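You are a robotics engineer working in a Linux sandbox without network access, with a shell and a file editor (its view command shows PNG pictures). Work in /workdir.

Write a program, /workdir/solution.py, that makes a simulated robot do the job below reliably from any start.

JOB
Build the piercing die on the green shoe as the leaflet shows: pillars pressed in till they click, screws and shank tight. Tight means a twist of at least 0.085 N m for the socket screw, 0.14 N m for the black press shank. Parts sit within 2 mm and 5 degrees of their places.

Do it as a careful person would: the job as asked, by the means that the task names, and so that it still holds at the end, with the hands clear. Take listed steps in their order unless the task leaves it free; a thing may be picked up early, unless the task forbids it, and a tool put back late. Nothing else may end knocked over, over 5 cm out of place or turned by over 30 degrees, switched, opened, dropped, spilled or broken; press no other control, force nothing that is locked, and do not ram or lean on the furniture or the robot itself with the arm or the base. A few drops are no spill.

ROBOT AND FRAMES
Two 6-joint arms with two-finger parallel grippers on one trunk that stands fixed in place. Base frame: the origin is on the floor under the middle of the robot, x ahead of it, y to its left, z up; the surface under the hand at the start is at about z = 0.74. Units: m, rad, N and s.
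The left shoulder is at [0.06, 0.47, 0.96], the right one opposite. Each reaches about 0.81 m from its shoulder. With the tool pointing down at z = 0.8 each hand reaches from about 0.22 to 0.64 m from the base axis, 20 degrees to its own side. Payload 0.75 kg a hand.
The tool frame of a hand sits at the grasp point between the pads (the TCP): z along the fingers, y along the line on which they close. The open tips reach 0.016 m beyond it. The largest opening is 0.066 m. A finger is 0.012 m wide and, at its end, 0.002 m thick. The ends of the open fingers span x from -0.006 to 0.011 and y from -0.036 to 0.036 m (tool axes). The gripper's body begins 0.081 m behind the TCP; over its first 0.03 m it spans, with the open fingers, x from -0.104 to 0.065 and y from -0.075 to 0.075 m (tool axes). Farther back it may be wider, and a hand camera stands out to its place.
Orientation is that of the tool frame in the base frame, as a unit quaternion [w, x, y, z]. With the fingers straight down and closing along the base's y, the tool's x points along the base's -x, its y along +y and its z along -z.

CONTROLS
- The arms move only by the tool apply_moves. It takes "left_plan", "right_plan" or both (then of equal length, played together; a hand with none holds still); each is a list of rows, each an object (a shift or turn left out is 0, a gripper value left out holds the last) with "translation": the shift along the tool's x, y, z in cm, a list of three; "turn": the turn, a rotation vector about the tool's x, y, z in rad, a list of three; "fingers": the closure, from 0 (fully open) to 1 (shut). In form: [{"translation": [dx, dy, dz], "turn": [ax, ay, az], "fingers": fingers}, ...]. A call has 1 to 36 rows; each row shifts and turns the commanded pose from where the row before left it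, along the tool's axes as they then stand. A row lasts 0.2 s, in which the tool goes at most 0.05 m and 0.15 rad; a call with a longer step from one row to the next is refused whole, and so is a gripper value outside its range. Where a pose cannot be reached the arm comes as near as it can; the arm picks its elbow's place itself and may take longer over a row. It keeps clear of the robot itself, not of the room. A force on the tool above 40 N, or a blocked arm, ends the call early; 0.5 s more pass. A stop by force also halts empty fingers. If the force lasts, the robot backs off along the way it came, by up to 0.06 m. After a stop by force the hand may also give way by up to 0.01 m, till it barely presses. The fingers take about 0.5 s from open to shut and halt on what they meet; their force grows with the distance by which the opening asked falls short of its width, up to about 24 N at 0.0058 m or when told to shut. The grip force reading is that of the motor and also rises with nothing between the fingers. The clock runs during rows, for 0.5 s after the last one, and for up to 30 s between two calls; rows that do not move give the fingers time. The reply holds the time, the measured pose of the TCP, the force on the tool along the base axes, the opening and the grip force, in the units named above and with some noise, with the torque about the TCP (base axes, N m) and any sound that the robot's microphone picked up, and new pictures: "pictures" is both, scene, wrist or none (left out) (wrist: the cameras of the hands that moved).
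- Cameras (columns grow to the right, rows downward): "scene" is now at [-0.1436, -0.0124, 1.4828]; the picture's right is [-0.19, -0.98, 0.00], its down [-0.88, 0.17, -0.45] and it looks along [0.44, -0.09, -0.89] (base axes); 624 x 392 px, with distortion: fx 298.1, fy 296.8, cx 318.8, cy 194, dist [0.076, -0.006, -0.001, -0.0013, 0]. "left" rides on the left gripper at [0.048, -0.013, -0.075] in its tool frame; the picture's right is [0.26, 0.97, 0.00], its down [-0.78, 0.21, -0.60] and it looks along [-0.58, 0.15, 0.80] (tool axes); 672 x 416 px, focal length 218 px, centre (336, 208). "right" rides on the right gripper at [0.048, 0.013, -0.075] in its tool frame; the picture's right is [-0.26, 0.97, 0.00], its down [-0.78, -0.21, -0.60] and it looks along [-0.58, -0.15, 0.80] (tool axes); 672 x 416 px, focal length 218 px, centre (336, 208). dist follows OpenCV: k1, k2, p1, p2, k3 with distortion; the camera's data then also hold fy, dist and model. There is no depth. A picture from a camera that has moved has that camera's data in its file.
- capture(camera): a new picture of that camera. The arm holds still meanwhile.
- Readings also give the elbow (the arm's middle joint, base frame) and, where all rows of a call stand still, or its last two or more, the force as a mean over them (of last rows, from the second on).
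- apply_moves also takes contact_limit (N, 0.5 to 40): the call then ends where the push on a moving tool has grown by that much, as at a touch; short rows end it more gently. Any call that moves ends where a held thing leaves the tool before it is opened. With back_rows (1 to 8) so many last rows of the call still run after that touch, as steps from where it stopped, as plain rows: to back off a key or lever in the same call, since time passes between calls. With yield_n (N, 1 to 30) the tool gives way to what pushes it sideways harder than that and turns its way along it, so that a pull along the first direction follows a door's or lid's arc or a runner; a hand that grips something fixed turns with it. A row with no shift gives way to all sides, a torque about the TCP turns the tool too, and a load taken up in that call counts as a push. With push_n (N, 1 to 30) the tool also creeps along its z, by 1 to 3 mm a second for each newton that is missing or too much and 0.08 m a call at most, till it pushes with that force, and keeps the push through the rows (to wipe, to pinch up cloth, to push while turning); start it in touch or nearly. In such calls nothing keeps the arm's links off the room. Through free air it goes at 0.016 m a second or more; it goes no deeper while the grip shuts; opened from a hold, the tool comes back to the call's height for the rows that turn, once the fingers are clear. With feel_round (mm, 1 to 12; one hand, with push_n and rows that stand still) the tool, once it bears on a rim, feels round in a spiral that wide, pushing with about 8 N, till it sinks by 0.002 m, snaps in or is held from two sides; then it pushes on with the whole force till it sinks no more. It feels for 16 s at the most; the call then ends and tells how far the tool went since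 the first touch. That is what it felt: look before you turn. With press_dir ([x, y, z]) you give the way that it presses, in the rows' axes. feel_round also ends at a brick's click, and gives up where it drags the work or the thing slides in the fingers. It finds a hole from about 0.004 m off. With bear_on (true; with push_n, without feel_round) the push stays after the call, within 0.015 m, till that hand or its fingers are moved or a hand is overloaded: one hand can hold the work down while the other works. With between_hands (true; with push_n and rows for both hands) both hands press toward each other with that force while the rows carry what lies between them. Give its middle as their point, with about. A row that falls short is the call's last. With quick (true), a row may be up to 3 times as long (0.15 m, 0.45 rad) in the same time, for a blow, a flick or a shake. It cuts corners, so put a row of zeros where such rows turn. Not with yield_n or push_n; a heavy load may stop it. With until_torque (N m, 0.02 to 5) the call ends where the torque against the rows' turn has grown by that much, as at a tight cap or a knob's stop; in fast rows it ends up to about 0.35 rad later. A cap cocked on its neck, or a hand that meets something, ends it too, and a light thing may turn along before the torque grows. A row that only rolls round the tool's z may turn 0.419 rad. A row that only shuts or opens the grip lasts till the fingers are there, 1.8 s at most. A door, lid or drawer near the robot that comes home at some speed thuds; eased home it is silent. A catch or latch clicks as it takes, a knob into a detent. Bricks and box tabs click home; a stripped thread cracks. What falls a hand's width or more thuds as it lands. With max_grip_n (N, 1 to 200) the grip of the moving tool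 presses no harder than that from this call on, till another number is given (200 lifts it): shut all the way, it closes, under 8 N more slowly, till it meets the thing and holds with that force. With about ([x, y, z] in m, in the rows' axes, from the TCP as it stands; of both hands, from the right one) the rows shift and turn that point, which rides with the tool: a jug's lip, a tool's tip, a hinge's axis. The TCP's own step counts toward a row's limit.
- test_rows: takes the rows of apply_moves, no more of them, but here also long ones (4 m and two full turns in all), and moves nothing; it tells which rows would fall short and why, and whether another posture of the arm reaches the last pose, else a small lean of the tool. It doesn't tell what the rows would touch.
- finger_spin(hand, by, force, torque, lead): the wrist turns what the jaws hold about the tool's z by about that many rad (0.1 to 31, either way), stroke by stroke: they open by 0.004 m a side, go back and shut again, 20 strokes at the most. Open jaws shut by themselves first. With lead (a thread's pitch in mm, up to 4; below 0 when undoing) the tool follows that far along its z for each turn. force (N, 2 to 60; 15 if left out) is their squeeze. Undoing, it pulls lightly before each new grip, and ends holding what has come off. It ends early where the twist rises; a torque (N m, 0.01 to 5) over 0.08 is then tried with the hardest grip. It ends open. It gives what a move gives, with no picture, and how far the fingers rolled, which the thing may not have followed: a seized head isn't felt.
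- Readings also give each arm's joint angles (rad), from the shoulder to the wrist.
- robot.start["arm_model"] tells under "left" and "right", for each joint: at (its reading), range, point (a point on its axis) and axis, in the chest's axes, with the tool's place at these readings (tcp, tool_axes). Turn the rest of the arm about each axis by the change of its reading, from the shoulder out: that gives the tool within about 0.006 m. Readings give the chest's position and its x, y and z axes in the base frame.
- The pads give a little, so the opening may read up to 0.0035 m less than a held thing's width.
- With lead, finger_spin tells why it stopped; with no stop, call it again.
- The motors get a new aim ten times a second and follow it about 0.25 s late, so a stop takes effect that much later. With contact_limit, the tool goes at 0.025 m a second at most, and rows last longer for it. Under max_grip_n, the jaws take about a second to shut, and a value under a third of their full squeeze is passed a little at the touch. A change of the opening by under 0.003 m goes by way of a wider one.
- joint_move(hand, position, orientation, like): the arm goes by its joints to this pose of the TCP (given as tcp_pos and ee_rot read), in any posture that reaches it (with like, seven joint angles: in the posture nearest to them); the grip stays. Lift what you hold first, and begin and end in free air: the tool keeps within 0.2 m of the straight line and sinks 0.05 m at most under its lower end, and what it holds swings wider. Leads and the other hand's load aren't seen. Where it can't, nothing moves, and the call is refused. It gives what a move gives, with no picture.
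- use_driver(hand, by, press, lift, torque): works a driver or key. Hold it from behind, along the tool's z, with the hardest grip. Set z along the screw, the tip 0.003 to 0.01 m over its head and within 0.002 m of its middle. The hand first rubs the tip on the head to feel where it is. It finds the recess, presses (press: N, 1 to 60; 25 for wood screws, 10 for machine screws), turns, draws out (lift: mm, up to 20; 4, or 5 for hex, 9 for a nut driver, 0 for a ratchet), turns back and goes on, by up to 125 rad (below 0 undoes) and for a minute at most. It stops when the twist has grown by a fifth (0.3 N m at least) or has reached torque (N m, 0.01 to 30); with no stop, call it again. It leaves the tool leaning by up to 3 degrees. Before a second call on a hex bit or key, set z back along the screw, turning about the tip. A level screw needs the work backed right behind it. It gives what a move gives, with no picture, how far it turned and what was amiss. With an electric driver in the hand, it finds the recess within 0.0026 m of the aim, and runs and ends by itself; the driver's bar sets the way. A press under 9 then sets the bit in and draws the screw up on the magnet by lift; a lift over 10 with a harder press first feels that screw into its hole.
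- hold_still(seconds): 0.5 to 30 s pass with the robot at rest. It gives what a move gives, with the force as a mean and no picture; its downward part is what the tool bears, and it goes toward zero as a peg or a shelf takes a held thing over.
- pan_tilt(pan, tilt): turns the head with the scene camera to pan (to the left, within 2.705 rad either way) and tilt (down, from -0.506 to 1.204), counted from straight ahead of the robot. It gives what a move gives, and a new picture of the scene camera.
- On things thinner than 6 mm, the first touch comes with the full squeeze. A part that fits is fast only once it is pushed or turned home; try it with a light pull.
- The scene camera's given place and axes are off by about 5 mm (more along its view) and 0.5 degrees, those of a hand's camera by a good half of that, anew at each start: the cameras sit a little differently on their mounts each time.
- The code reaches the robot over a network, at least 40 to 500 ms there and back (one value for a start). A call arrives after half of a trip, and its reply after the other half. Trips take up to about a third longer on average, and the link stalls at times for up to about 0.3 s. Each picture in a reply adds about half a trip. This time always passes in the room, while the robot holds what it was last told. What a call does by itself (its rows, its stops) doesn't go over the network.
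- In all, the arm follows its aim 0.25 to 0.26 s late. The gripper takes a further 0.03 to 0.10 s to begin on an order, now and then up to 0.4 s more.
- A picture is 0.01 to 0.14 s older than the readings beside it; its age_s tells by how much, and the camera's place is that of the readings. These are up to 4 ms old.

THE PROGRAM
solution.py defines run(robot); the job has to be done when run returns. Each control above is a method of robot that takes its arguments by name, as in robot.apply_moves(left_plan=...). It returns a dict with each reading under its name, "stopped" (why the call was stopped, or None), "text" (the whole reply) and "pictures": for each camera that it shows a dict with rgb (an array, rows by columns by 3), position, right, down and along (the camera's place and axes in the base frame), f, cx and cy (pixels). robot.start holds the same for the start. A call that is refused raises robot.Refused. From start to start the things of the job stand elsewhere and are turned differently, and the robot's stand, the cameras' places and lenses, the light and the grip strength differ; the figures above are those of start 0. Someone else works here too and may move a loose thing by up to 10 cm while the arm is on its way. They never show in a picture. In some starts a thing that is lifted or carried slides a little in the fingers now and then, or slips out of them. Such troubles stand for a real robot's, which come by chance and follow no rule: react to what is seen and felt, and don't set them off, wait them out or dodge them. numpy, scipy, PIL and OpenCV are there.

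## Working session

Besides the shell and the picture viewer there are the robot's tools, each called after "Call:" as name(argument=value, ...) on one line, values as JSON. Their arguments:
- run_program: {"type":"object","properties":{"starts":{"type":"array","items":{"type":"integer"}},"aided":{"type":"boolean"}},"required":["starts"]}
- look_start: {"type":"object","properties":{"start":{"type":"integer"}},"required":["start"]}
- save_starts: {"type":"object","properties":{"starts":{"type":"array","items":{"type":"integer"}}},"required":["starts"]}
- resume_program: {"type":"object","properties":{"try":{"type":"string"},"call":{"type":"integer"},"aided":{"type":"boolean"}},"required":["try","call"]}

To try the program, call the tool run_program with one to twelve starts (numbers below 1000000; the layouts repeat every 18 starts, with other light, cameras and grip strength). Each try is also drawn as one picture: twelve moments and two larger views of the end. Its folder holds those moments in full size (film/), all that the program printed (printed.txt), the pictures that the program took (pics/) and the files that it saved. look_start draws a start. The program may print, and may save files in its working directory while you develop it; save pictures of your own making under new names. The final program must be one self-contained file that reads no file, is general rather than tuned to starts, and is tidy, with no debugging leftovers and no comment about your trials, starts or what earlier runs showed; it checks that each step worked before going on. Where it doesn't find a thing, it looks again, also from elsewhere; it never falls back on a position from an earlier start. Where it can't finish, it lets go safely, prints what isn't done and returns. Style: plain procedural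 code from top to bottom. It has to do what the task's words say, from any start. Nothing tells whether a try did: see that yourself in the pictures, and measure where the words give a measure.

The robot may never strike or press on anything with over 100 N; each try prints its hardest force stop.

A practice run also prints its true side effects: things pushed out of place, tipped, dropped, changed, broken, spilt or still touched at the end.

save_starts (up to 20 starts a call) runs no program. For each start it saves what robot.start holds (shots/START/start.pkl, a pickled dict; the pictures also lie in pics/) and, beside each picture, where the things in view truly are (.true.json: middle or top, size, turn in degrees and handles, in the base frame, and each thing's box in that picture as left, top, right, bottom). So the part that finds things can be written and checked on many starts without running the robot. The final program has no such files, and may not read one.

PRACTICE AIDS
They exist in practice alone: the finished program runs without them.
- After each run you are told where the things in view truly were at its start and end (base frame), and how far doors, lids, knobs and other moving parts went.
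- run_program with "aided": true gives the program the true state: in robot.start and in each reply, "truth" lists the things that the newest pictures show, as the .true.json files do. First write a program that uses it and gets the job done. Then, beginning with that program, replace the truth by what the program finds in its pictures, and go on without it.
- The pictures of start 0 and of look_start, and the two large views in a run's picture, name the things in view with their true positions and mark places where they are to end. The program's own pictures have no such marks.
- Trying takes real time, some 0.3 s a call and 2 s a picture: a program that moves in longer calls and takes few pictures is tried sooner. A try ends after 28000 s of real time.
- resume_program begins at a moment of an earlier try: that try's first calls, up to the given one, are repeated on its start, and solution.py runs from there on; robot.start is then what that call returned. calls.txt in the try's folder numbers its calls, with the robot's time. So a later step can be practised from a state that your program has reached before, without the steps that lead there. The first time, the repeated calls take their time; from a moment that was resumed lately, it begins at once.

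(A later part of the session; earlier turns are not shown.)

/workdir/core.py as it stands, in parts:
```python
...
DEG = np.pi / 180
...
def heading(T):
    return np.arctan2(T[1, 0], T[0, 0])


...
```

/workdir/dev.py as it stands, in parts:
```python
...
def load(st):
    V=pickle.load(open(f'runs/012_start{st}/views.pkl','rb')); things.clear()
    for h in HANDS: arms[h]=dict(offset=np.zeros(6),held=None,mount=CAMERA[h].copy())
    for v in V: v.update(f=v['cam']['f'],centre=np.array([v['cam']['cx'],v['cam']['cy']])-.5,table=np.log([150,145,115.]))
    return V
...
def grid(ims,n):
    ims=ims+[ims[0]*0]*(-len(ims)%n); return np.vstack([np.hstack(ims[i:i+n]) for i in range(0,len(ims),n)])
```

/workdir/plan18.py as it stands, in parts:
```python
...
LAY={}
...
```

```bash
cd /workdir && cat src/c_parts.py src/d_see.py src/e_map.py
```

```text
# ---------------------------------------------------------------- the parts

def slab(size, holes, colour, height, mass=0.0):
    """A flat part: its size, holes (x, y, radius) and the height it lies at, in mm; the origin is under its middle."""
    return dict(size=np.array(size) * MM, holes=np.array(holes).reshape(-1, 3) * MM, colour=colour,
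                height=TABLE + height * MM, mass=mass)


def turned(sections, colour, mass=0.0):
    """A round part: its sections (radius, from, to) in mm above its foot."""
    sections = np.array(sections) * MM
    radius, length = sections[:, 0].max(), sections[:, 2].max()
    return dict(sections=sections, size=np.array([2 * radius, 2 * radius, length]), colour=colour, mass=mass)


PILLAR_HOLES = [(-83, 0), (83, 0)]
PUNCH_HOLES = [(-49.5, 0), (-16.5, 0), (16.5, 0), (49.5, 0)]
SCREW_HOLES = [(-57, 21), (57, -21)]
DOWELS = [(-57, -21), (57, 21)]


def drilled(places, radius):
    return [(x, y, radius) for x, y in places]


KINDS = {
    "shoe": slab((208, 96, 20), drilled(PILLAR_HOLES, 8) + drilled(SCREW_HOLES, 2.9), "green", 0),
    "die plate": slab((132, 56, 11), drilled(SCREW_HOLES + DOWELS, 3.2) + drilled(PUNCH_HOLES, 2.7), "steel", 20, 0.3),
    "stripper": slab((132, 56, 10), drilled(SCREW_HOLES + DOWELS, 3.2) + drilled(PUNCH_HOLES, 2.9), "steel", 20, 0.3),
    "punch plate": slab((198, 42, 10), drilled(PILLAR_HOLES, 8.45) + drilled(PUNCH_HOLES, 4.45), "steel", 20, 0.3),
    "blue plate": slab((198, 42, 10), drilled(PILLAR_HOLES, 8.4) + [(0, 0, 6)], "blue", 20, 0.3),
    "rack": slab((250, 44, 41), [], "wood", 0),
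    "block": slab((200, 44, 62), [], "wood", 0),
    "screw": turned([(3, 0, 28), (5, 28, 34)], "dark"),
    "pillar": turned([(8, 0, 107.5), (12, 16, 21), (5.5, 107.5, 110)], "steel", 0.1),
    "spring": turned([(13, 0, 46)], "red"),
    "punch": turned([(2.5, 0, 20), (4, 20, 49), (6.5, 49, 54)], "steel"),
    "shank": turned([(6, 0, 10), (12.5, 10, 50)], "dark", 0.05),
}


def add_thing(name, kind, T):
    things[name] = dict(KINDS[kind], kind=kind, T=T, fitted=False)
    return things[name]


# ---------------------------------------------------------------- seeing

CAMERA = {"left": pose((0.048, -0.013, -0.075), np.array([-31.13, -23.96, 72.4]) * DEG),
          "right": pose((0.048, 0.013, -0.075), np.array([-25.67, -33.38, 100.8]) * DEG)}
FINGER = np.array([(-5, 0, 16), (3, 8, 14), (8, 0, 16), (11, 33, -26), (8, 4, -23), (-30, 7, -53), (20, 14, -42),
                   (7, 42, -19), (6, 9, -41), (25, 31, -44), (29, 10, -70), (22, 25, -71), (-28, 31, -72)]) * MM
random = np.random.default_rng(0)


def camera_of(view):
    arm = arms[view["hand"]]
    return forward(view["hand"], view["q"] + arm["offset"])[0] @ arm["mount"]


def project(view, points):
    """Pixels of points given in the camera's frame."""
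    return points[..., :2] / np.maximum(points[..., 2:], 1e-3) * view["f"] + view["centre"]


def free_pixels(view, margin=2):
    """Where the picture is not covered by the hand's own fingers."""
    free = np.ones(view["rgb"].shape[:2], np.uint8)
    for side in (-1, 1):
        finger = (FINGER + [0, view["opening"] / 2, 0]) * [1, side, 1]
        corners = project(view, carry(inv(arms[view["hand"]]["mount"]), finger)).clip(-3000, 3000)
        for piece in (corners[:6], corners[4:]):
            cv2.fillConvexPoly(free, cv2.convexHull(piece.round().astype(np.int32)), 0)
    free[370:] = 0
    return cv2.erode(free, np.ones((2 * margin + 1,) * 2, np.uint8))


def ground_points(view, pixels, height):
    """Where the rays through pixels meet a level plane."""
    T = camera_of(view)
    rays = np.c_[(pixels - view["centre"]) / view["f"], np.ones(len(pixels))] @ T[:3, :3].T
    return T[:2, 3] + rays[:, :2] * (height - T[2, 3]) / np.minimum(rays[:, 2:], -1e-3)


def colour_map(view, colour):
    """How much each pixel has a colour (0 to 1), judged against the table in the same picture."""
    light = np.log(cv2.GaussianBlur(view["rgb"], (0, 0), 0.7).astype(np.float32) + 6)
    rows, columns = np.nonzero(free_pixels(view)[::8, ::8])
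    x, y = ground_points(view, np.c_[columns, rows] * 8.0, TABLE).T
    table = light[::8, ::8][rows, columns][(x > 0.2) & (x < 0.7) & (abs(y) < 0.48)]
    table = table[(abs(table[:, 0] - table[:, 1]) < 0.25) & (table[:, 1] - table[:, 2] > 0.08)]
    if len(table) > 50:
        view["table"] = np.median(table, axis=0)
    red, green, blue = cv2.split(light - view["table"].astype(np.float32))
    warm, cool = red - green, blue - green

    def above(value, limit, width):
        return np.clip((value - limit) / width + 0.5, 0, 1)

    if colour == "green":
        return above(-warm, 0.3, 0.2) * above(-cool, -0.42, 0.1)
    if colour == "blue":
        return above(cool, 0.55, 0.2)
    if colour == "red":
        return above(warm, 0.55, 0.2) * above(cool, -0.05, 0.15)
    if colour == "orange":
        return above(warm, 0.45, 0.2) * above(-cool, 0.2, 0.15)
    if colour == "wood":
        return above(warm, 0.13, 0.1) * above(-warm, -0.5, 0.1)
    if colour == "dark":
        return above(-green, 0.65, 0.4) * above(-abs(warm), -0.25, 0.1)
    return above(cool, 0.11, 0.1) * above(-abs(warm), -0.17, 0.08)


def hides(thing, points, eye):
    """Which points a thing hides from the eye; both are given in the thing's frame."""
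    rays = eye - points
    rays[abs(rays) < 1e-9] = 1e-9
    start = 1.2 * MM / np.linalg.norm(rays, axis=1)
    if "sections" not in thing:
        high = thing["size"] * [0.5, 0.5, 1] - 0.05 * MM
        a, b = (np.r_[-high[:2], 0.05 * MM] - points) / rays, (high - points) / rays
        return np.maximum(np.minimum(a, b).max(1), start) < np.minimum(np.maximum(a, b).min(1), 1)
    nearest = -(points[:, :2] * rays[:, :2]).sum(1) / (rays[:, :2] ** 2).sum(1)
    hidden = np.zeros(len(points), bool)
    for radius, low, high in thing["sections"]:
        a, b = (low - points[:, 2]) / rays[:, 2], (high - points[:, 2]) / rays[:, 2]
        first, last = np.maximum(np.minimum(a, b), start), np.minimum(np.maximum(a, b), 1)
        spot = points[:, :2] + np.clip(nearest, first, last)[:, None] * rays[:, :2]
        hidden |= (first < last) & (np.hypot(*spot.T) < radius - 0.05 * MM)
    return hidden


def outline(thing, eye, spacing):
    """Points on the edges that a thing shows to the eye, with the edges' directions."""
    def line(a, b):
        length = np.linalg.norm(np.subtract(b, a))
        count = int(length / spacing) + 1
        along = np.subtract(b, a) / length
        return a + np.outer((np.arange(count) + 0.5) * length / count, along), np.tile(along, (count, 1))

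    def ring(x, y, z, radius):
        count = max(10, int(8 * radius / spacing))
        angle = np.arange(count) * 2 * np.pi / count
        c, s = np.cos(angle), np.sin(angle)
        return np.c_[x + radius * c, y + radius * s, z + 0 * c], np.c_[-s, c, 0 * c]

    if "sections" in thing:
        edges = []
        for radius, low, high in thing["sections"]:
            edges += [ring(0, 0, z, radius) for z in (low, high)]
            spread = np.arccos(min(1, radius / (np.hypot(*eye[:2]) + 1e-9)))
            for angle in np.arctan2(eye[1], eye[0]) + np.array([-spread, spread]):
                x, y = radius * np.cos(angle), radius * np.sin(angle)
                edges.append(line((x, y, low), (x, y, high)))
    else:
        x, y, top = thing["size"] * [0.5, 0.5, 1]
        corners = [(-x, -y), (x, -y), (x, y), (-x, y)]
        edges = [line((*corners[k - 1], z), (*corners[k], z)) for k in range(4) for z in (0, top)]
        edges += [ring(hx, hy, top, radius) for hx, hy, radius in thing["holes"]]
    points, directions = np.vstack([e[0] for e in edges]), np.vstack([e[1] for e in edges])
    shown = ~hides(thing, points, eye)
    return points[shown], directions[shown]


def visible_edges(view, thing, T, free):
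    """A thing's edge pixels if it stood at T (camera frame), their normals, and how they shift with its pose."""
    eye = inv(T)[:3, 3]
    points, directions = outline(thing, eye, 3 * np.linalg.norm(eye) / view["f"])
    seen = carry(T, points)
    pixels = project(view, seen)
    keep = (seen[:, 2] > 0.02) & (pixels > 3).all(1) & (pixels < np.array(free.shape[::-1]) - 4).all(1)
    keep[keep] = free[tuple(pixels[keep, ::-1].round().astype(int).T)] > 0
    camera = camera_of(view)
    for other in things.values():
        if other is not thing and keep.any():
            back = inv(other["T"]) @ camera
            keep[keep] = ~hides(other, carry(back, seen[keep]), back[:3, 3])
    points, directions, seen, pixels = points[keep], directions[keep], seen[keep], pixels[keep]
    shift = np.zeros((len(points), 2, 3))
    shift[:, 0, 0] = shift[:, 1, 1] = 1
    shift[:, :, 2] = -seen[:, :2] / seen[:, 2:]
    shift = (shift * view["f"] / seen[:, 2:, None]) @ T[:3, :3]
    along = np.einsum("nij,nj->ni", shift, directions)
    normals = along[:, ::-1] * [1, -1] / (np.linalg.norm(along, axis=1, keepdims=True) + 1e-9)
    return pixels, normals, np.concatenate([shift, np.cross(points[:, None], shift)], axis=2)


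def gradients(view):
    smooth = cv2.GaussianBlur(np.sqrt(view["rgb"].astype(np.float32) / 255 + 0.02), (0, 0), 0.7)
    return cv2.Sobel(smooth, cv2.CV_32F, 1, 0) / 8, cv2.Sobel(smooth, cv2.CV_32F, 0, 1) / 8


def search_edges(slopes, free, pixels, normals, shift, spread):
    """The pose step, within its likely spread, that lays the most edge points on edges running their way."""
    steps = random.multivariate_normal(np.zeros(6), 1.5 * spread, 1200, method="eigh")
    flat = shift.reshape(-1, 6).T
    margin = abs(steps[:100] @ flat).max() + 8
    low = np.maximum(pixels.min(0) - margin, 0).astype(int)
    window = np.s_[low[1]:int(pixels[:, 1].max() + margin), low[0]:int(pixels[:, 0].max() + margin)]
    gx, gy = slopes[0][window], slopes[1][window]
    xx, yy, xy = ((a * b) @ np.ones(3, np.float32) for a, b in ((gx, gx), (gy, gy), (gx, gy)))
    maps = []
    for angle in np.arange(8) * np.pi / 8:
        c, s = float(np.cos(angle)), float(np.sin(angle))
        across = c * c * xx + s * s * yy + 2 * c * s * xy
        maps.append(across / (4 * (xx + yy) - 3 * across + 0.012 ** 2) * free[window])
    facing = np.round(np.arctan2(normals[:, 1], normals[:, 0]) * 8 / np.pi).astype(int) % 8
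    stiffness, sway = np.linalg.inv(spread), flat @ flat.T / len(pixels)
    for blur, scatters in ((7, (4, 2.5)), (3, (2, 1.2)), (1, (0.8, 0.5))):
        if blur > margin - 6:
            continue
        disc = cv2.getStructuringElement(cv2.MORPH_ELLIPSE, (blur, blur))
        wide = np.array([cv2.GaussianBlur(cv2.dilate(m, disc), (0, 0), 0.3 + 0.35 * blur) for m in maps])
        for scatter in scatters:
            at = np.rint(pixels - low + (steps @ flat).reshape(len(steps), -1, 2)).astype(np.int32)
            score = wide[facing, at[..., 1].clip(0, wide.shape[1] - 1), at[..., 0].clip(0, wide.shape[2] - 1)].mean(1)
            best = steps[np.argsort(0.004 * ((steps @ stiffness) * steps).sum(1) - score)[:25]]
            near = np.linalg.inv(stiffness + 4 * sway / scatter ** 2)
            steps = np.vstack([best, np.repeat(best, 16, 0) + random.multivariate_normal(np.zeros(6), near, 400, method="eigh")])
    return steps[0]


def nearest_edges(slopes, pixels, normals, reach):
    """How far along its normal each point is from an edge, and how strong that edge is."""
    offsets = np.arange(-reach, reach + 0.01, 0.5)
    profile = 0
    for aside in (-1, 0, 1):
        at = (pixels + aside * normals[:, ::-1] * [-1, 1])[:, None] + offsets[:, None] * normals[:, None]
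        for axis in (0, 1):
            profile = profile + cv2.remap(slopes[axis], at.astype(np.float32), None, cv2.INTER_CUBIC) * normals[:, None, axis:axis + 1]
    profile = np.linalg.norm(profile, axis=2) / 3
    middle = profile[:, 1:-1]
    peaks = (middle >= profile[:, :-2]) * (middle > profile[:, 2:]) * np.sqrt(middle) * np.exp(-1.4 * (offsets[1:-1] / reach) ** 2)
    index, rows = peaks.argmax(1) + 1, np.arange(len(pixels))
    before, peak, after = (profile[rows, index + k] for k in (-1, 0, 1))
    fine = np.clip(0.25 * (before - after) / np.minimum(before - 2 * peak + after, -1e-9), -0.5, 0.5)
    return offsets[index] + fine, peak * (peaks.max(1) > 0)


def fit(view, thing, spread, guess=None):
    """Lay a thing's edges on a picture. spread is the covariance of its pose, in its own frame.

    Returns its pose, the share of its edges that were found, their number and the information gained."""
    camera, free = camera_of(view), free_pixels(view)
    guess = thing["T"] if guess is None else guess
    start, step = inv(camera) @ guess, np.zeros(6)
    nothing = dict(T=guess, score=0.0, count=0)
    pixels, normals, shift = visible_edges(view, thing, start, free)
    if len(pixels) < 12:
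        return nothing
    slopes, stiffness = gradients(view), np.linalg.inv(spread)
    if np.einsum("nij,jk,nik->n", shift, spread, shift).mean() > 1.2 ** 2:
        thin = slice(None, None, len(pixels) // 200 + 1)
        step = search_edges(slopes, free, pixels[thin], normals[thin], shift[thin], spread)
    for reach, scale in ((4, 1.5), (3, 1.0), (2.5, 0.6), (2.5, 0.5)):
        pixels, normals, shift = visible_edges(view, thing, start @ nudge(step), free)
        if len(pixels) < 12:
            return nothing
        offsets, strength = nearest_edges(slopes, pixels, normals, reach)
        A, change = np.einsum("ni,nij->nj", normals, shift), np.zeros(6)
        for _ in range(4):
            weight = strength ** 2 / (strength ** 2 + 0.012 ** 2) / (1 + ((offsets - A @ change) / scale) ** 2) ** 2
            information = A.T @ (weight[:, None] * A)
            change = np.linalg.solve(information + stiffness, A.T @ (weight * offsets) - stiffness @ step)
        step = twist(nudge(step) @ nudge(change))
    found = strength ** 2 / (strength ** 2 + 0.008 ** 2) / (1 + (offsets - A @ change) ** 4)
    return dict(T=guess @ nudge(step), score=found.mean(), count=len(pixels), information=information)


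def spread_of(shift, height, tilt, yaw):
    """A pose covariance from deviations in mm and degrees."""
    return np.diag(np.array([shift * MM, shift * MM, height * MM, tilt * DEG, tilt * DEG, yaw * DEG]) ** 2)


# ---------------------------------------------------------------- calibration and the map of the table

def calibrate(sightings):
    """Find the joints' offsets, the cameras' seats and the slabs' places that best explain the sightings."""
    names = sorted({name for _, name, _, _ in sightings})
    prior = np.array([1.0, 0.5, 0.5, 2.5, 2.5, 3.0] * np.array(DEG)).tolist() + [3 * MM] * 3 + [0.3 * DEG] * 3
    for round_ in range(8):
        H = np.diag(np.r_[np.tile(prior, 2) ** -2.0, np.ones(3 * len(names))])
        state = [np.r_[arms[hand]["offset"], twist(inv(CAMERA[hand]) @ arms[hand]["mount"])] for hand in HANDS]
        g = -H @ np.r_[np.concatenate(state), np.zeros(3 * len(names))]
        for view, name, seen, information in sightings:
            hand, T = view["hand"], things[name]["T"]
            tool, J = forward(hand, view["q"] + arms[hand]["offset"])
            camera = tool @ arms[hand]["mount"]
            A = np.zeros((6, len(g)))
            first = 12 * HANDS.index(hand)
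            for column, origin, motion in ((first, tool, J), (first + 6, camera, np.kron(np.eye(2), camera[:3, :3]))):
                slide = motion[:3] + np.cross(motion[3:].T, T[:3, 3] - origin[:3, 3]).T
                A[:, column:column + 6] = -np.vstack([T[:3, :3].T @ slide, T[:3, :3].T @ motion[3:]])
            A[[0, 1, 5], 24 + 3 * names.index(name) + np.arange(3)] = 1
            error = twist(inv(T) @ camera @ seen)
            W = np.linalg.inv(np.linalg.inv(information + np.eye(6)) + spread_of(0.25, 0.25, 0.08, 0.08))
            if round_ > 2:
                W /= 1 + error @ W @ error / 12
            H += A.T @ W @ A
            g += A.T @ W @ error
        step = np.linalg.solve(H, g)
        for hand, d in zip(HANDS, step[:24].reshape(2, 12)):
            arms[hand]["offset"] = arms[hand]["offset"] + d[:6]
            arms[hand]["mount"] = arms[hand]["mount"] @ nudge(d[6:])
        for name, (x, y, yaw) in zip(names, step[24:].reshape(-1, 3)):
            things[name]["T"] = things[name]["T"] @ about_z(yaw, (x, y, 0))
    return np.linalg.inv(H)


def sighting(view, name, spread, guess=None):
    result = fit(view, things[name], spread, guess)
    if result["score"] > 0.55 and result["count"] > 40:
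        return [(view, name, inv(camera_of(view)) @ result["T"], result["information"])]
    return []


def shoe_guess(view):
    """The shoe's pose from its green patch, where a picture shows the whole of it."""
    green = (colour_map(view, "green") > 0.5).astype(np.uint8) * free_pixels(view, 12)
    contours = cv2.findContours(green, cv2.RETR_EXTERNAL, cv2.CHAIN_APPROX_NONE)[0]
    for contour in sorted(contours, key=cv2.contourArea, reverse=True)[:2]:
        rim = ground_points(view, contour[:, 0].astype(float), TABLE + 0.016)
        middle, (length, width), angle = cv2.minAreaRect(rim.astype(np.float32))
        if width > length:
            length, width, angle = width, length, angle + 90
        if 0.19 < length < 0.25 and 0.085 < width < 0.13:
            return about_z((angle % 180 - 180) * DEG, (*middle, TABLE))
    return None
```

```bash
cd /workdir && cat solution.py dev.py t9.py build.py mont.py crop.py; ls runs; ls start0/pics
```

```text
import sys,pickle,time; sys.path.insert(0,'/workdir')
import core as C
from core import *
from scipy.spatial.transform import Rotation as Rot
np.set_printoptions(precision=1,suppress=True,linewidth=200)
V=[(.27,.30,1.0,0,0),(.35,.27,.93,-90,0),(.40,.28,.98,0,5),(.50,.28,.99,0,20),(.48,.10,.98,-10,25),(.45,.10,.93,-70,35),(.38,.02,.93,-90,10),(.38,.08,.97,0,12),(.33,.15,.93,20,30),(.36,.15,.93,80,0),(.29,.06,.97,0,0),(.36,.12,.93,-50,-15)]
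def run(robot):
    C.robot=robot; sys.stdout=open('out.txt','w',buffering=1); views=[]
    for h in HANDS: arms[h]=dict(offset=np.zeros(6),held=None)
    park={h:tool_pose((.25,.48*SIDE[h],1.03),0,0) for h in HANDS}
    for h in sorted(HANDS,key=lambda h:-SIDE[h]*robot.start[h+'_tcp_pos'][1]):
        r=robot.joint_move(hand=h,position=park[h][:3,3].tolist(),orientation=[0,0,1,0],like=np.insert(inverse(h,park[h]),2,0).tolist())
    take_readings(r)
    for h in HANDS: arms[h]['lag']=inverse(h,park[h])-arms[h]['q']
    for h in HANDS:
        s=SIDE[h]
        for i,(x,y,z,a,l) in enumerate(V):
            T=tool_pose((x,y*s,z),a*DEG*s,l*DEG); qd=inverse(h,T)
            r=follow({h:sweep(h,arms[h]['q'],qd)},relax=True,pictures='wrist')
            print(h,r['time_s'],r['cut'],(arms[h]['q']-qd)*1e3,(tool_now(h)-T)[:3,3]*1e3)
            p=r['pictures'][h]; views.append(dict(hand=h,q=arms[h]['q'].copy(),opening=arms[h]['opening'],rgb=p['rgb'],cam={k:v for k,v in p.items() if k!='rgb'},r={k:v for k,v in r.items() if k!='pictures'}))
            if i in(2,7,10):
                T=T@pose((.004,-.003,.012)); qd=inverse(h,T)
                for k in range(3):
                    r=follow({h:[qd]},relax=True); print('   fix',(arms[h]['q']-qd)*1e3,(tool_now(h)-T)[:3,3]*1e3)
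        follow({h:sweep(h,arms[h]['q'],inverse(h,park[h]))})
    pickle.dump(views,open('views.pkl','wb'))
import pickle,json,time,sys
import core as C
from core import *
np.set_printoptions(precision=2,suppress=True,linewidth=200)
STARTS=[0,1,2,4,5,6,7,8,10,12,13,16]
def load(st):
    V=pickle.load(open(f'runs/012_start{st}/views.pkl','rb')); things.clear()
    for h in HANDS: arms[h]=dict(offset=np.zeros(6),held=None,mount=CAMERA[h].copy())
    for v in V: v.update(f=v['cam']['f'],centre=np.array([v['cam']['cx'],v['cam']['cy']])-.5,table=np.log([150,145,115.]))
    return V
def overlay(v,names=None,scale=1):
    im=cv2.resize(v['rgb'][...,::-1],None,fx=scale,fy=scale,interpolation=cv2.INTER_CUBIC); cam=camera_of(v); fr=free_pixels(v)
    for n,t in things.items():
        if names and n not in names: continue
        for p in visible_edges(v,t,inv(cam)@t['T'],fr)[0]: cv2.circle(im,tuple((((p+.5)*scale-.5)*8).astype(int)),4*(scale>1),(0,0,255) if t['colour']!='red' else (255,255,0),-1,shift=3)
    return im
def grid(ims,n):
    ims=ims+[ims[0]*0]*(-len(ims)%n); return np.vstack([np.hstack(ims[i:i+n]) for i in range(0,len(ims),n)])
from dev import *
from plan18 import LAY
NM={'die plate':'bright die plate','stripper':'black stripper plate','punch plate':'grey punch plate','blue plate':'blue pressure plate'}
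ALL={}
for st in STARTS:
    V=load(st); a,t=pickle.load(open(f'v/cal{st}.pkl','rb')); arms.update(a); things.update(t); TT={}
    for k,n in NM.items():
        t=[t for t in LAY[st] if t['name']==n][0]; TT[k]=about_z(t['yaw']*DEG,(*t['centre'][:2],.76)); add_thing(k,k,TT[k].copy())
    S=[s for v in V for n in things for s in sighting(v,n,spread_of(5,2,.7,1))]; calibrate(S)
    S=[s for v in V for n in things for s in sighting(v,n,spread_of(1,1,.4,.4))]; P=calibrate(S)
    E=np.array([twist(inv(things[n]['T'])@camera_of(v)@T) for v,n,T,H in S]); X=[e@np.linalg.inv(np.linalg.inv(H+np.eye(6))+spread_of(.25,.25,.08,.08))@e for e,(v,n,T,H) in zip(E,S)]
    print(st,len(S),'chi %.1f'%np.median(X),things['shoe']['T'][:2,3]*1e3,'%.2f'%(heading(things['shoe']['T'])/DEG),*[np.round((things[k]['T']-TT[k])[:2,3]*1e3,1) for k in TT],np.median(abs(E),0)*np.r_[[1e3]*3,[57.3]*3])
    pickle.dump((arms,things),open(f'v/calb{st}.pkl','wb')); ALL[st]=(TT,[({k:x for k,x in v.items() if k!='rgb'},n,T,H) for v,n,T,H in S])
pickle.dump(ALL,open('v/sight.pkl','wb'))
print(np.sqrt(np.diag(P))[:12]*np.r_[[57.3]*6,[1e3]*3,[57.3]*3],np.sqrt(np.diag(P))[24:]*1e3)
import glob,sys
parts=sorted(glob.glob('/workdir/src/[a-y]_*.py'))
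s=''.join(open(p).read() for p in parts)
open('/workdir/core.py','w').write(s)
print(len(s.splitlines()),'lines')
import cv2,numpy as np,sys,glob
out=sys.argv[1]; cols=int(sys.argv[2]); sc=float(sys.argv[3]); fs=sys.argv[4:]
ims=[]
for f in fs:
    im=cv2.imread(f); im=cv2.resize(im,(int(672*sc),int(416*sc)),interpolation=cv2.INTER_AREA if sc<1 else cv2.INTER_CUBIC)
    cv2.putText(im,f.split('/')[-1][:-4],(4,im.shape[0]-6),0,0.5,(0,255,255),1); ims.append(im)
while len(ims)%cols: ims.append(ims[0]*0)
cv2.imwrite(out,np.vstack([np.hstack(ims[i:i+cols]) for i in range(0,len(ims),cols)]))
import cv2,numpy as np,sys
# usage: out cols tile  file:cx:cy:half ...
out=sys.argv[1]; cols=int(sys.argv[2]); T=int(sys.argv[3]); ims=[]
for a in sys.argv[4:]:
    f,x,y,h=a.split(':'); x,y,h=int(x),int(y),int(h)
    im=cv2.imread(f); s=T/(2*h)
    M=np.array([[s,0,-(x-h)*s],[0,s,-(y-h)*s]]); im=cv2.warpAffine(im,M,(T,T),flags=cv2.INTER_CUBIC)
    st=10 if h<=60 else 20
    for v in range((x-h)//st*st+st,x+h,st): cv2.line(im,(int((v-x+h)*s),0),(int((v-x+h)*s),5),(0,255,255)); (v%(2*st)==0) and cv2.putText(im,str(v),(int((v-x+h)*s)-12,16),0,0.35,(0,255,255))
    for v in range((y-h)//st*st+st,y+h,st): cv2.line(im,(0,int((v-y+h)*s)),(5,int((v-y+h)*s)),(0,255,255)); (v%(2*st)==0) and cv2.putText(im,str(v),(7,int((v-y+h)*s)+4),0,0.35,(0,255,255))
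    ims.append(im)
while len(ims)%cols: ims.append(ims[0]*0)
cv2.imwrite(out,np.vstack([np.hstack(ims[i:i+cols]) for i in range(0,len(ims),cols)]))
002_start1
003_start0
004_start0
005_start0
006_start0
007_start0
008_start0
008_start12
008_start13
009_start0
010_start0
010_start19
010_start38
011_start21
011_start40
012_start0
012_start1
012_start10
012_start12
012_start13
012_start16
012_start2
012_start4
012_start5
012_start6
012_start7
012_start8
000_left.json
000_left.png
000_right.json
000_right.png
000_scene.json
000_scene.png
```

View /workdir/start0/pics/000_scene.png

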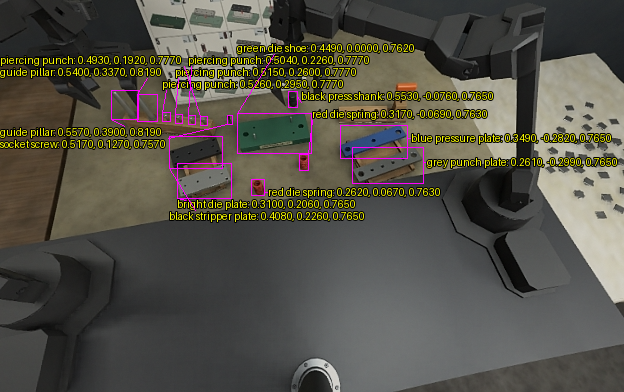

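```bash
cd /workdir && ls v pics shots | head -120; python -c "
from plan18 import LAY
for t in LAY[0]: print(t)
"; ls runs/012_start0 runs/012_start0/film; cat runs/012_start0/calls.txt | head
```

```text
pics:

shots:
0
1
10
11
12
13
14
15
16
17
2
3
4
5
6
7
8
9

v:
a.png
cal0.pkl
cal1.pkl
cal10.pkl
cal12.pkl
cal13.pkl
cal16.pkl
cal2.pkl
cal4.pkl
cal5.pkl
cal6.pkl
cal7.pkl
cal8.pkl
calb0.pkl
calb1.pkl
calb10.pkl
calb12.pkl
calb13.pkl
calb16.pkl
calb2.pkl
calb4.pkl
calb5.pkl
calb6.pkl
calb7.pkl
calb8.pkl
m.png
plan18.png
sc0.png
sc1.png
sight.pkl
{'name': 'bright die plate', 'centre': [0.31, 0.206, 0.765], 'size': [0.132, 0.056, 0.011], 'yaw': -78.0, 'tilt': 0, 'foot_top_z': [0.76, 0.771], 'box': [527, 0, 672, 63]}
{'name': 'black stripper plate', 'centre': [0.408, 0.226, 0.765], 'size': [0.132, 0.056, 0.01], 'yaw': -78.0, 'tilt': 0, 'foot_top_z': [0.76, 0.77], 'box': [525, 48, 672, 146]}
{'name': 'red die spring', 'centre': [0.262, 0.067, 0.763], 'size': [0.026, 0.026, 0.046], 'yaw': 1.0, 'tilt': 0, 'foot_top_z': [0.74, 0.786]}
{'name': 'red die spring', 'centre': [0.317, -0.069, 0.763], 'size': [0.026, 0.026, 0.046], 'yaw': 70.0, 'tilt': 0, 'foot_top_z': [0.74, 0.786], 'box': [323, 65, 347, 92]}
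{'name': 'piercing punch', 'centre': [0.526, 0.295, 0.777], 'size': [0.013, 0.013, 0.054], 'yaw': -108.0, 'tilt': 0, 'foot_top_z': [0.75, 0.804]}
{'name': 'piercing punch', 'centre': [0.515, 0.26, 0.777], 'size': [0.013, 0.013, 0.054], 'yaw': -108.0, 'tilt': 0, 'foot_top_z': [0.75, 0.804]}
{'name': 'piercing punch', 'centre': [0.504, 0.226, 0.777], 'size': [0.013, 0.013, 0.054], 'yaw': -108.0, 'tilt': 0, 'foot_top_z': [0.75, 0.804]}
{'name': 'piercing punch', 'centre': [0.493, 0.192, 0.777], 'size': [0.013, 0.013, 0.054], 'yaw': -108.0, 'tilt': 0, 'foot_top_z': [0.75, 0.804]}
{'name': 'grey punch plate', 'centre': [0.261, -0.299, 0.765], 'size': [0.198, 0.042, 0.01], 'yaw': -79.0, 'tilt': 0, 'foot_top_z': [0.76, 0.77], 'box': [62, 5, 215, 124]}
{'name': 'blue pressure plate', 'centre': [0.349, -0.282, 0.765], 'size': [0.198, 0.042, 0.01], 'yaw': -79.0, 'tilt': 0, 'foot_top_z': [0.76, 0.77], 'box': [127, 96, 260, 181]}
{'name': 'guide pillar', 'centre': [0.557, 0.39, 0.819], 'size': [0.024, 0.024, 0.11], 'yaw': -108.0, 'tilt': 0, 'foot_top_z': [0.763, 0.874]}
{'name': 'socket screw', 'centre': [0.489, -0.151, 0.757], 'size': [0.01, 0.01, 0.034], 'yaw': 145.0, 'tilt': 0, 'foot_top_z': [0.74, 0.774], 'box': [306, 199, 313, 214]}
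{'name': 'guide pillar', 'centre': [0.54, 0.337, 0.819], 'size': [0.024, 0.024, 0.11], 'yaw': -108.0, 'tilt': 0, 'foot_top_z': [0.763, 0.874]}
{'name': 'socket screw', 'centre': [0.517, 0.127, 0.757], 'size': [0.01, 0.01, 0.034], 'yaw': 128.0, 'tilt': 0, 'foot_top_z': [0.74, 0.774]}
{'name': 'black press shank', 'centre': [0.553, -0.076, 0.765], 'size': [0.025, 0.025, 0.05], 'yaw': 129.0, 'tilt': 0, 'foot_top_z': [0.74, 0.789], 'box': [353, 220, 369, 245]}
{'name': 'green die shoe', 'centre': [0.449, 0.0, 0.762], 'size': [0.208, 0.096, 0.044], 'yaw': -90.0, 'tilt': 0, 'foot_top_z': [0.74, 0.784], 'box': [324, 115, 481, 207]}
runs/012_start0:
calls.txt
film
film.png
out.txt
pics
printed.txt
solution.py
views.pkl

runs/012_start0/film:
00_0s.png
01_15s.png
02_21s.png
03_34s.png
04_42s.png
05_58s.png
06_65s.png
07_79s.png
08_85s.png
09_99s.png
10_108s.png
11_119s.png
1 1.6 s joint_move
2 3.8 s joint_move
3 7.0 s apply_moves
4 11.0 s apply_moves
5 14.8 s apply_moves
6 16.3 s apply_moves
7 17.7 s apply_moves
8 19.1 s apply_moves
9 21.1 s apply_moves
10 23.4 s apply_moves
```

View /workdir/v/plan18.png

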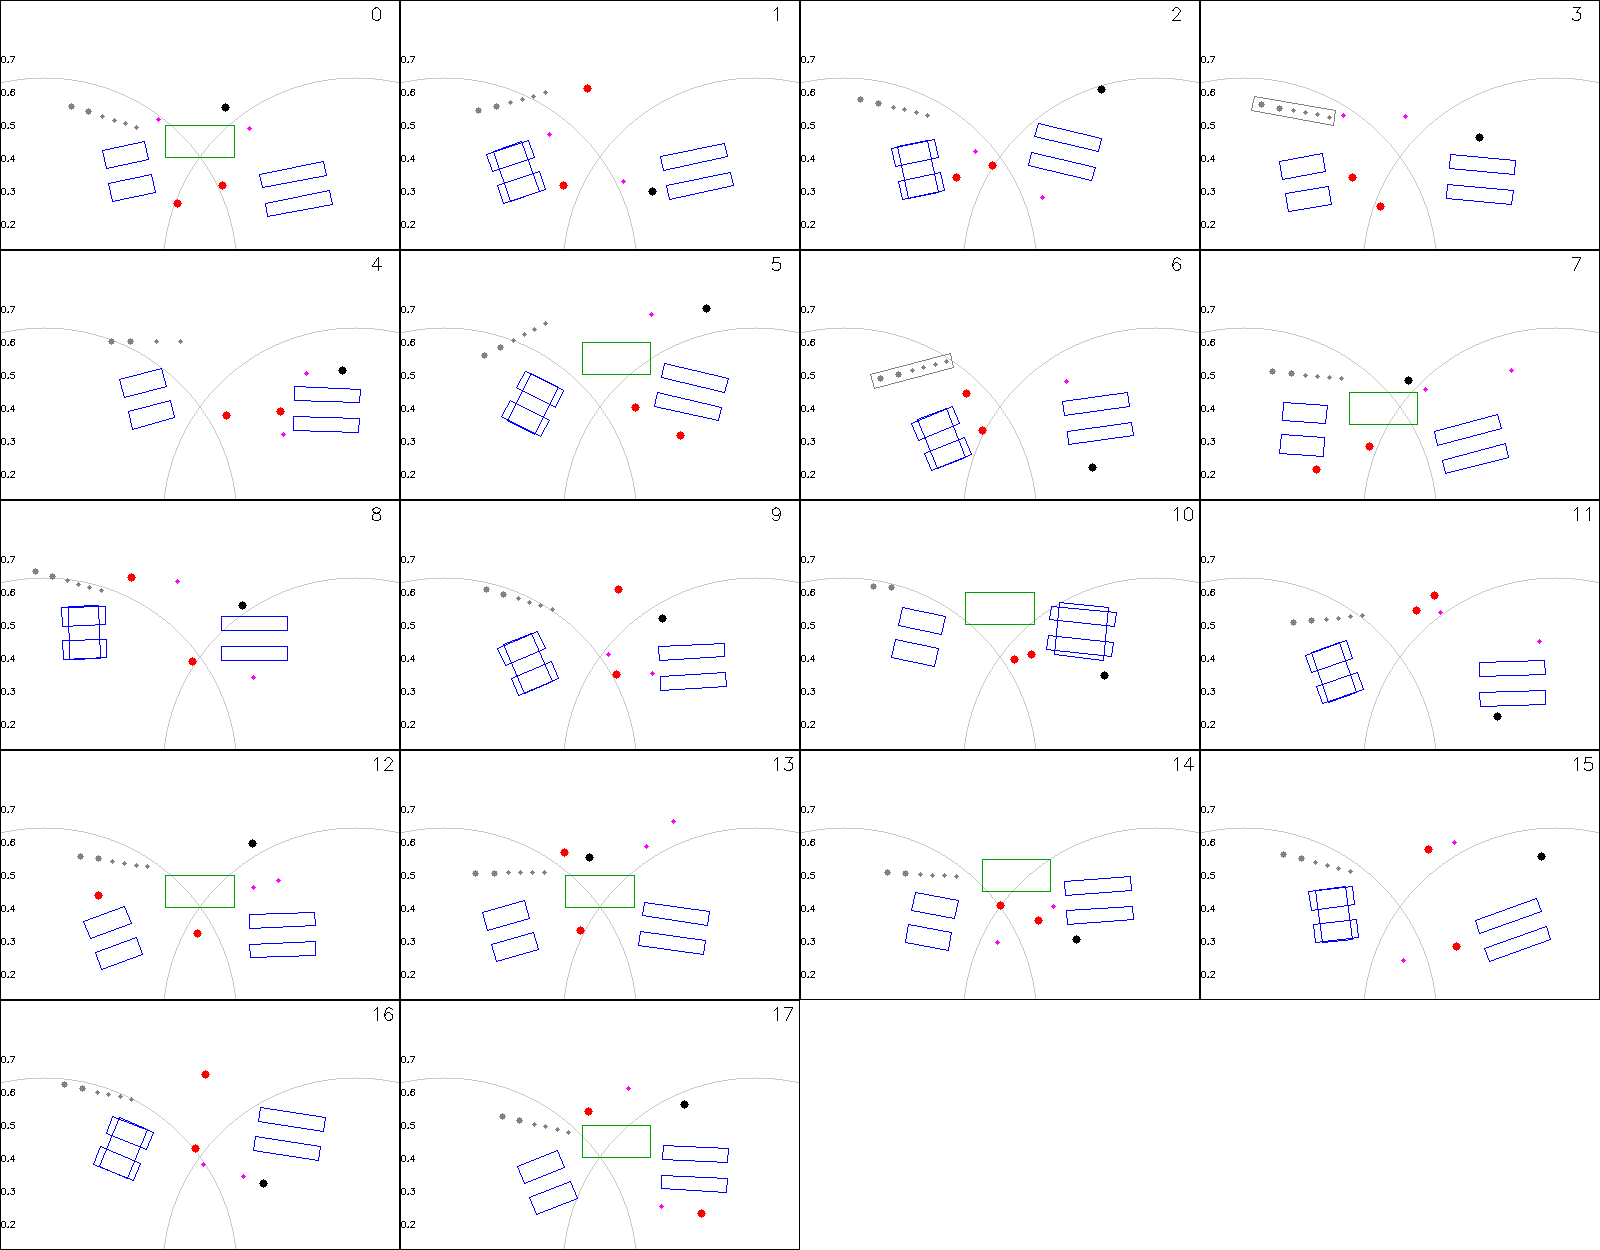

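```bash
cd /workdir && python -c "
from dev import *
V=load(0)
cv2.imwrite('v/a.png',grid([cv2.resize(v['rgb'][...,::-1],None,fx=.7,fy=.7,interpolation=cv2.INTER_AREA) for v in V[:12]],3))
"; cat plan18.py
```

```text
import json,numpy as np,cv2,pickle
LAY={}
for s in range(18):
    th={}
    for c in ('scene','left','right'):
        for t in json.load(open(f'shots/{s}/pics/000_{c}.true.json'))['things']:
            th[(t['name'],tuple(t['centre']))]=t
    LAY[s]=list(th.values())
if __name__=='__main__':
    tiles=[]
    k=330
    def px(p): return (int(200-p[1]*k),int(290-p[0]*k))
    for s in range(18):
        im=np.full((250,400,3),255,np.uint8)
        for sh in (.47,-.47): cv2.circle(im,px((.06,sh)),int(.585*k),(200,200,200),1)
        for t in LAY[s]:
            n=t['name']; col=(0,160,0) if 'shoe' in n else (0,0,255) if 'spring' in n else (255,0,255) if 'screw' in n else (0,0,0) if 'shank' in n else (255,0,0) if 'plate' in n else (0,140,255) if 'key' in n else (130,130,130)
            a=np.radians(t['yaw']); R=np.array([[np.cos(a),-np.sin(a)],[np.sin(a),np.cos(a)]])
            P=np.array([[-1,-1],[1,-1],[1,1],[-1,1]])*np.array(t['size'][:2])/2@R.T+t['centre'][:2]
            if t['size'][0]<.03: cv2.circle(im,px(t['centre']),max(2,int(t['size'][0]/2*k)),col,-1)
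            else: cv2.polylines(im,[np.array([px(p) for p in P])],True,col,1)
        for x in (.2,.3,.4,.5,.6,.7): cv2.putText(im,str(x),(0,px((x,0))[1]+3),0,.3,(0,0,0))
        cv2.putText(im,str(s),(370,20),0,.6,(0,0,0)); cv2.rectangle(im,(0,0),(399,249),(0,0,0))
        tiles.append(im)
    tiles+= [np.full_like(im,255)]*2
    cv2.imwrite('v/plan18.png',np.vstack([np.hstack(tiles[i*4:i*4+4]) for i in range(5)]))
```

View /workdir/v/a.png

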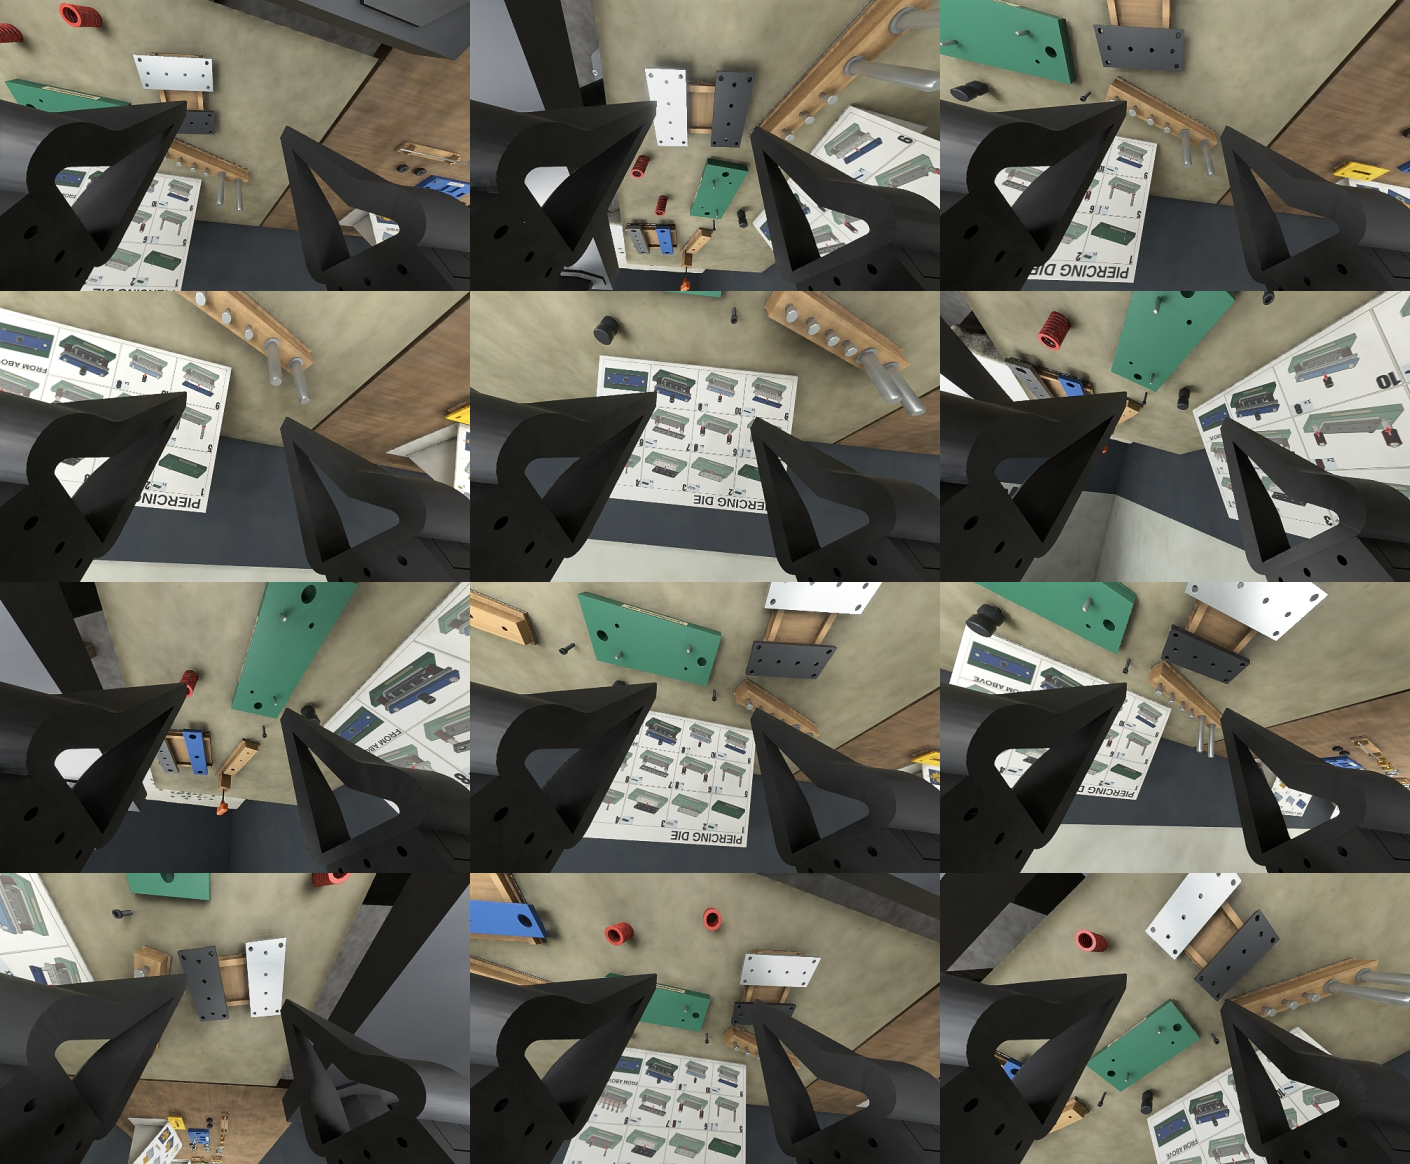

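```bash
cd /workdir && df -h . | tail -1; ls runs/012_start7/pics | head -8; python -c "
from dev import *
from plan18 import LAY
for t in LAY[7]: print(t['name'],t['centre'],t['yaw'],t['foot_top_z'])
a,t=pickle.load(open('v/calb7.pkl','rb'))
for n in t: print(n,t[n]['T'][:3,3],heading(t[n]['T'])/DEG)
for h in a: print(a[h]['offset']/DEG)
V=load(7); print(V[0]['r'].keys()); print(V[0]['r']['text'])
"; cat runs/012_start7/out.txt | head -20
```

```text
/dev/vda        252G  2.4G   79G   3% /
000_left.json
000_left.png
000_right.json
000_right.png
000_scene.json
000_scene.png
003_left.json
003_left.png
bright die plate [0.286, 0.296, 0.765] -94.0 [0.76, 0.771]
black stripper plate [0.385, 0.289, 0.765] -94.0 [0.76, 0.77]
red die spring [0.215, 0.253, 0.763] 137.0 [0.74, 0.786]
red die spring [0.282, 0.091, 0.763] -173.0 [0.74, 0.786]
piercing punch [0.5, 0.286, 0.777] -97.0 [0.75, 0.804]
piercing punch [0.496, 0.25, 0.777] -97.0 [0.75, 0.804]
piercing punch [0.492, 0.214, 0.777] -97.0 [0.75, 0.804]
piercing punch [0.488, 0.178, 0.777] -97.0 [0.75, 0.804]
grey punch plate [0.246, -0.229, 0.765] -75.0 [0.76, 0.77]
blue pressure plate [0.333, -0.205, 0.765] -75.0 [0.76, 0.77]
guide pillar [0.512, 0.385, 0.819] -97.0 [0.763, 0.874]
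socket screw [0.515, -0.337, 0.757] -26.0 [0.74, 0.774]
guide pillar [0.506, 0.33, 0.819] -97.0 [0.763, 0.874]
socket screw [0.455, -0.078, 0.757] -104.0 [0.74, 0.774]
black press shank [0.483, -0.025, 0.765] 31.0 [0.74, 0.789]
green die shoe [0.399, 0.05, 0.762] -90.0 [0.74, 0.784]
shoe [0.4  0.05 0.74] -89.75266252411565
die plate [0.29 0.3  0.76] -93.64540820315763
stripper [0.39 0.29 0.76] -93.72185615091792
punch plate [ 0.25 -0.23  0.76] -74.43951026595924
blue plate [ 0.34 -0.2   0.76] -74.44123553362628
[ 0.54  0.45 -0.28 -2.39 -0.55  0.5 ]
[-0.02 -0.09 -0.31  1.22 -1.24  1.91]
dict_keys(['stopped', 'text', 'time_s', 'left_tcp_pos', 'left_ee_rot', 'left_ft_force', 'left_wrist_torque', 'left_opening', 'left_gripper_force', 'left_joint angles', 'left_elbow', 'right_tcp_pos', 'right_ee_rot', 'right_ft_force', 'right_wrist_torque', 'right_opening', 'right_gripper_force', 'right_joint angles', 'right_elbow', "left joints allow a turn about the tool's z of", 'chest position', 'chest axes', 'head pan, tilt', 'cut'])
time_s: 7.0
left_tcp_pos: [0.2702, 0.3006, 0.9978]
left_ee_rot: [-0.003, 0.001, 1.0, 0.001]
left_ft_force: [-2.5, 4.8, -5.4]
left_wrist_torque: [-0.16, -0.27, -0.03]
left_opening: 0.0659
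left_gripper_force: 0.0
left_joint angles: [0.677, -0.264, 0.0, 2.063, 0.002, 1.349, 0.674]
left_elbow: [0.0443, 0.4845, 1.2661]
right_tcp_pos: [0.2505, -0.4794, 1.0263]
right_ee_rot: [-0.009, -0.001, 1.0, 0.001]
right_ft_force: [8.2, 0.4, 4.4]
right_wrist_torque: [0.01, 0.23, 0.01]
right_opening: 0.066
right_gripper_force: 0.0
right_joint angles: [-0.051, -0.546, 0.0, 2.187, 0.002, 1.518, -0.054]
right_elbow: [-0.0457, -0.4638, 1.2462]
left joints allow a turn about the tool's z of: [3.665, -2.269]
chest position: [0.0002, -0.0, 0.9601]
chest axes: [[1.0, 0.0, 0.0], [0.0, 1.0, 0.0], [0.0, 0.0, 1.0]]
head pan, tilt: [0.175, 1.026]
left 7.0 False [-3.6  5.1  2.8  1.9 -1.7 -6.5] [ 0.2  0.6 -2.2]
left 10.7 False [-0.3 -6.9  7.7 -3.3 -3.6  4. ] [-0.9  1.5  0.3]
left 14.2 False [ 0.3  1.5 -6.1  0.   7.7 -0.7] [ 0.1 -0.2  1.2]
   fix [-2.3  0.9 -1.   1.2 -3.4 -1.9] [1.1 0.1 0. ]
   fix [-0.6 -1.1  2.   1.1 -0.1  0.1] [-0.5  0.3 -0.2]
   fix [-0.  -1.   1.6  1.3 -0.4  1.1] [-0.5  0.  -0.1]
left 19.5 False [-1.7  2.   4.4  6.7 -0.3 -5. ] [-1.1  0.2 -2.7]
left 21.7 False [ 2.  -4.4 -2.9 -2.3  8.4  1.8] [-1.   0.3  3.1]
left 25.4 False [  0.3   9.7 -10.5  -7.8  -1.5  -0.1] [ 2.7 -1.  -1.7]
left 28.1 False [-0.  -0.5 -7.8 -0.3  7.8 -0.8] [ 0.2 -0.2  2.6]
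left 31.8 False [  0.4  -2.8  14.1   0.8 -10.4   5.1] [-1.1  0.8 -2.9]
   fix [-1.5 -0.8 -3.7  1.8 -5.6 -2.2] [ 1.4 -1.4  1.7]
   fix [-1.2  1.1 -3.8 -0.1 -0.8 -0.2] [ 1.1 -0.5  0.7]
   fix [ 1.7  0.4 -3.3  0.3 -0.9  2.8] [-0.2 -1.4  0.9]
left 37.9 False [ 1.2  3.8 -6.8 -0.2 -3.7  4.8] [ 0.7 -2.8  0.3]
left 41.0 False [ 1.2 -3.9  6.1 -2.1 -1.7 -2.9] [-1.   0.9 -0. ]
left 45.6 False [-1.7  1.6  0.6  2.9  0.4 -1.6] [ 0.1  0.3 -0.9]
   fix [-2.4  6.1 -9.7 -0.1  1.  -2.1] [ 2.1 -1.4  0. ]
   fix [-0.3  0.3  4.3 -0.1 -8.1  1.9] [ 0.4 -0.4 -1.4]
   fix [-0.7  0.8 -0.6  1.7  0.8  1.9] [-0.   0.  -0.2]
```

```bash
cd /workdir && python -c "
from dev import *
V=load(7)
cv2.imwrite('v/a.png',grid([V[i]['rgb'][...,::-1] for i in (1,4,5,7)],2))
"
```

```text
(no output)
```

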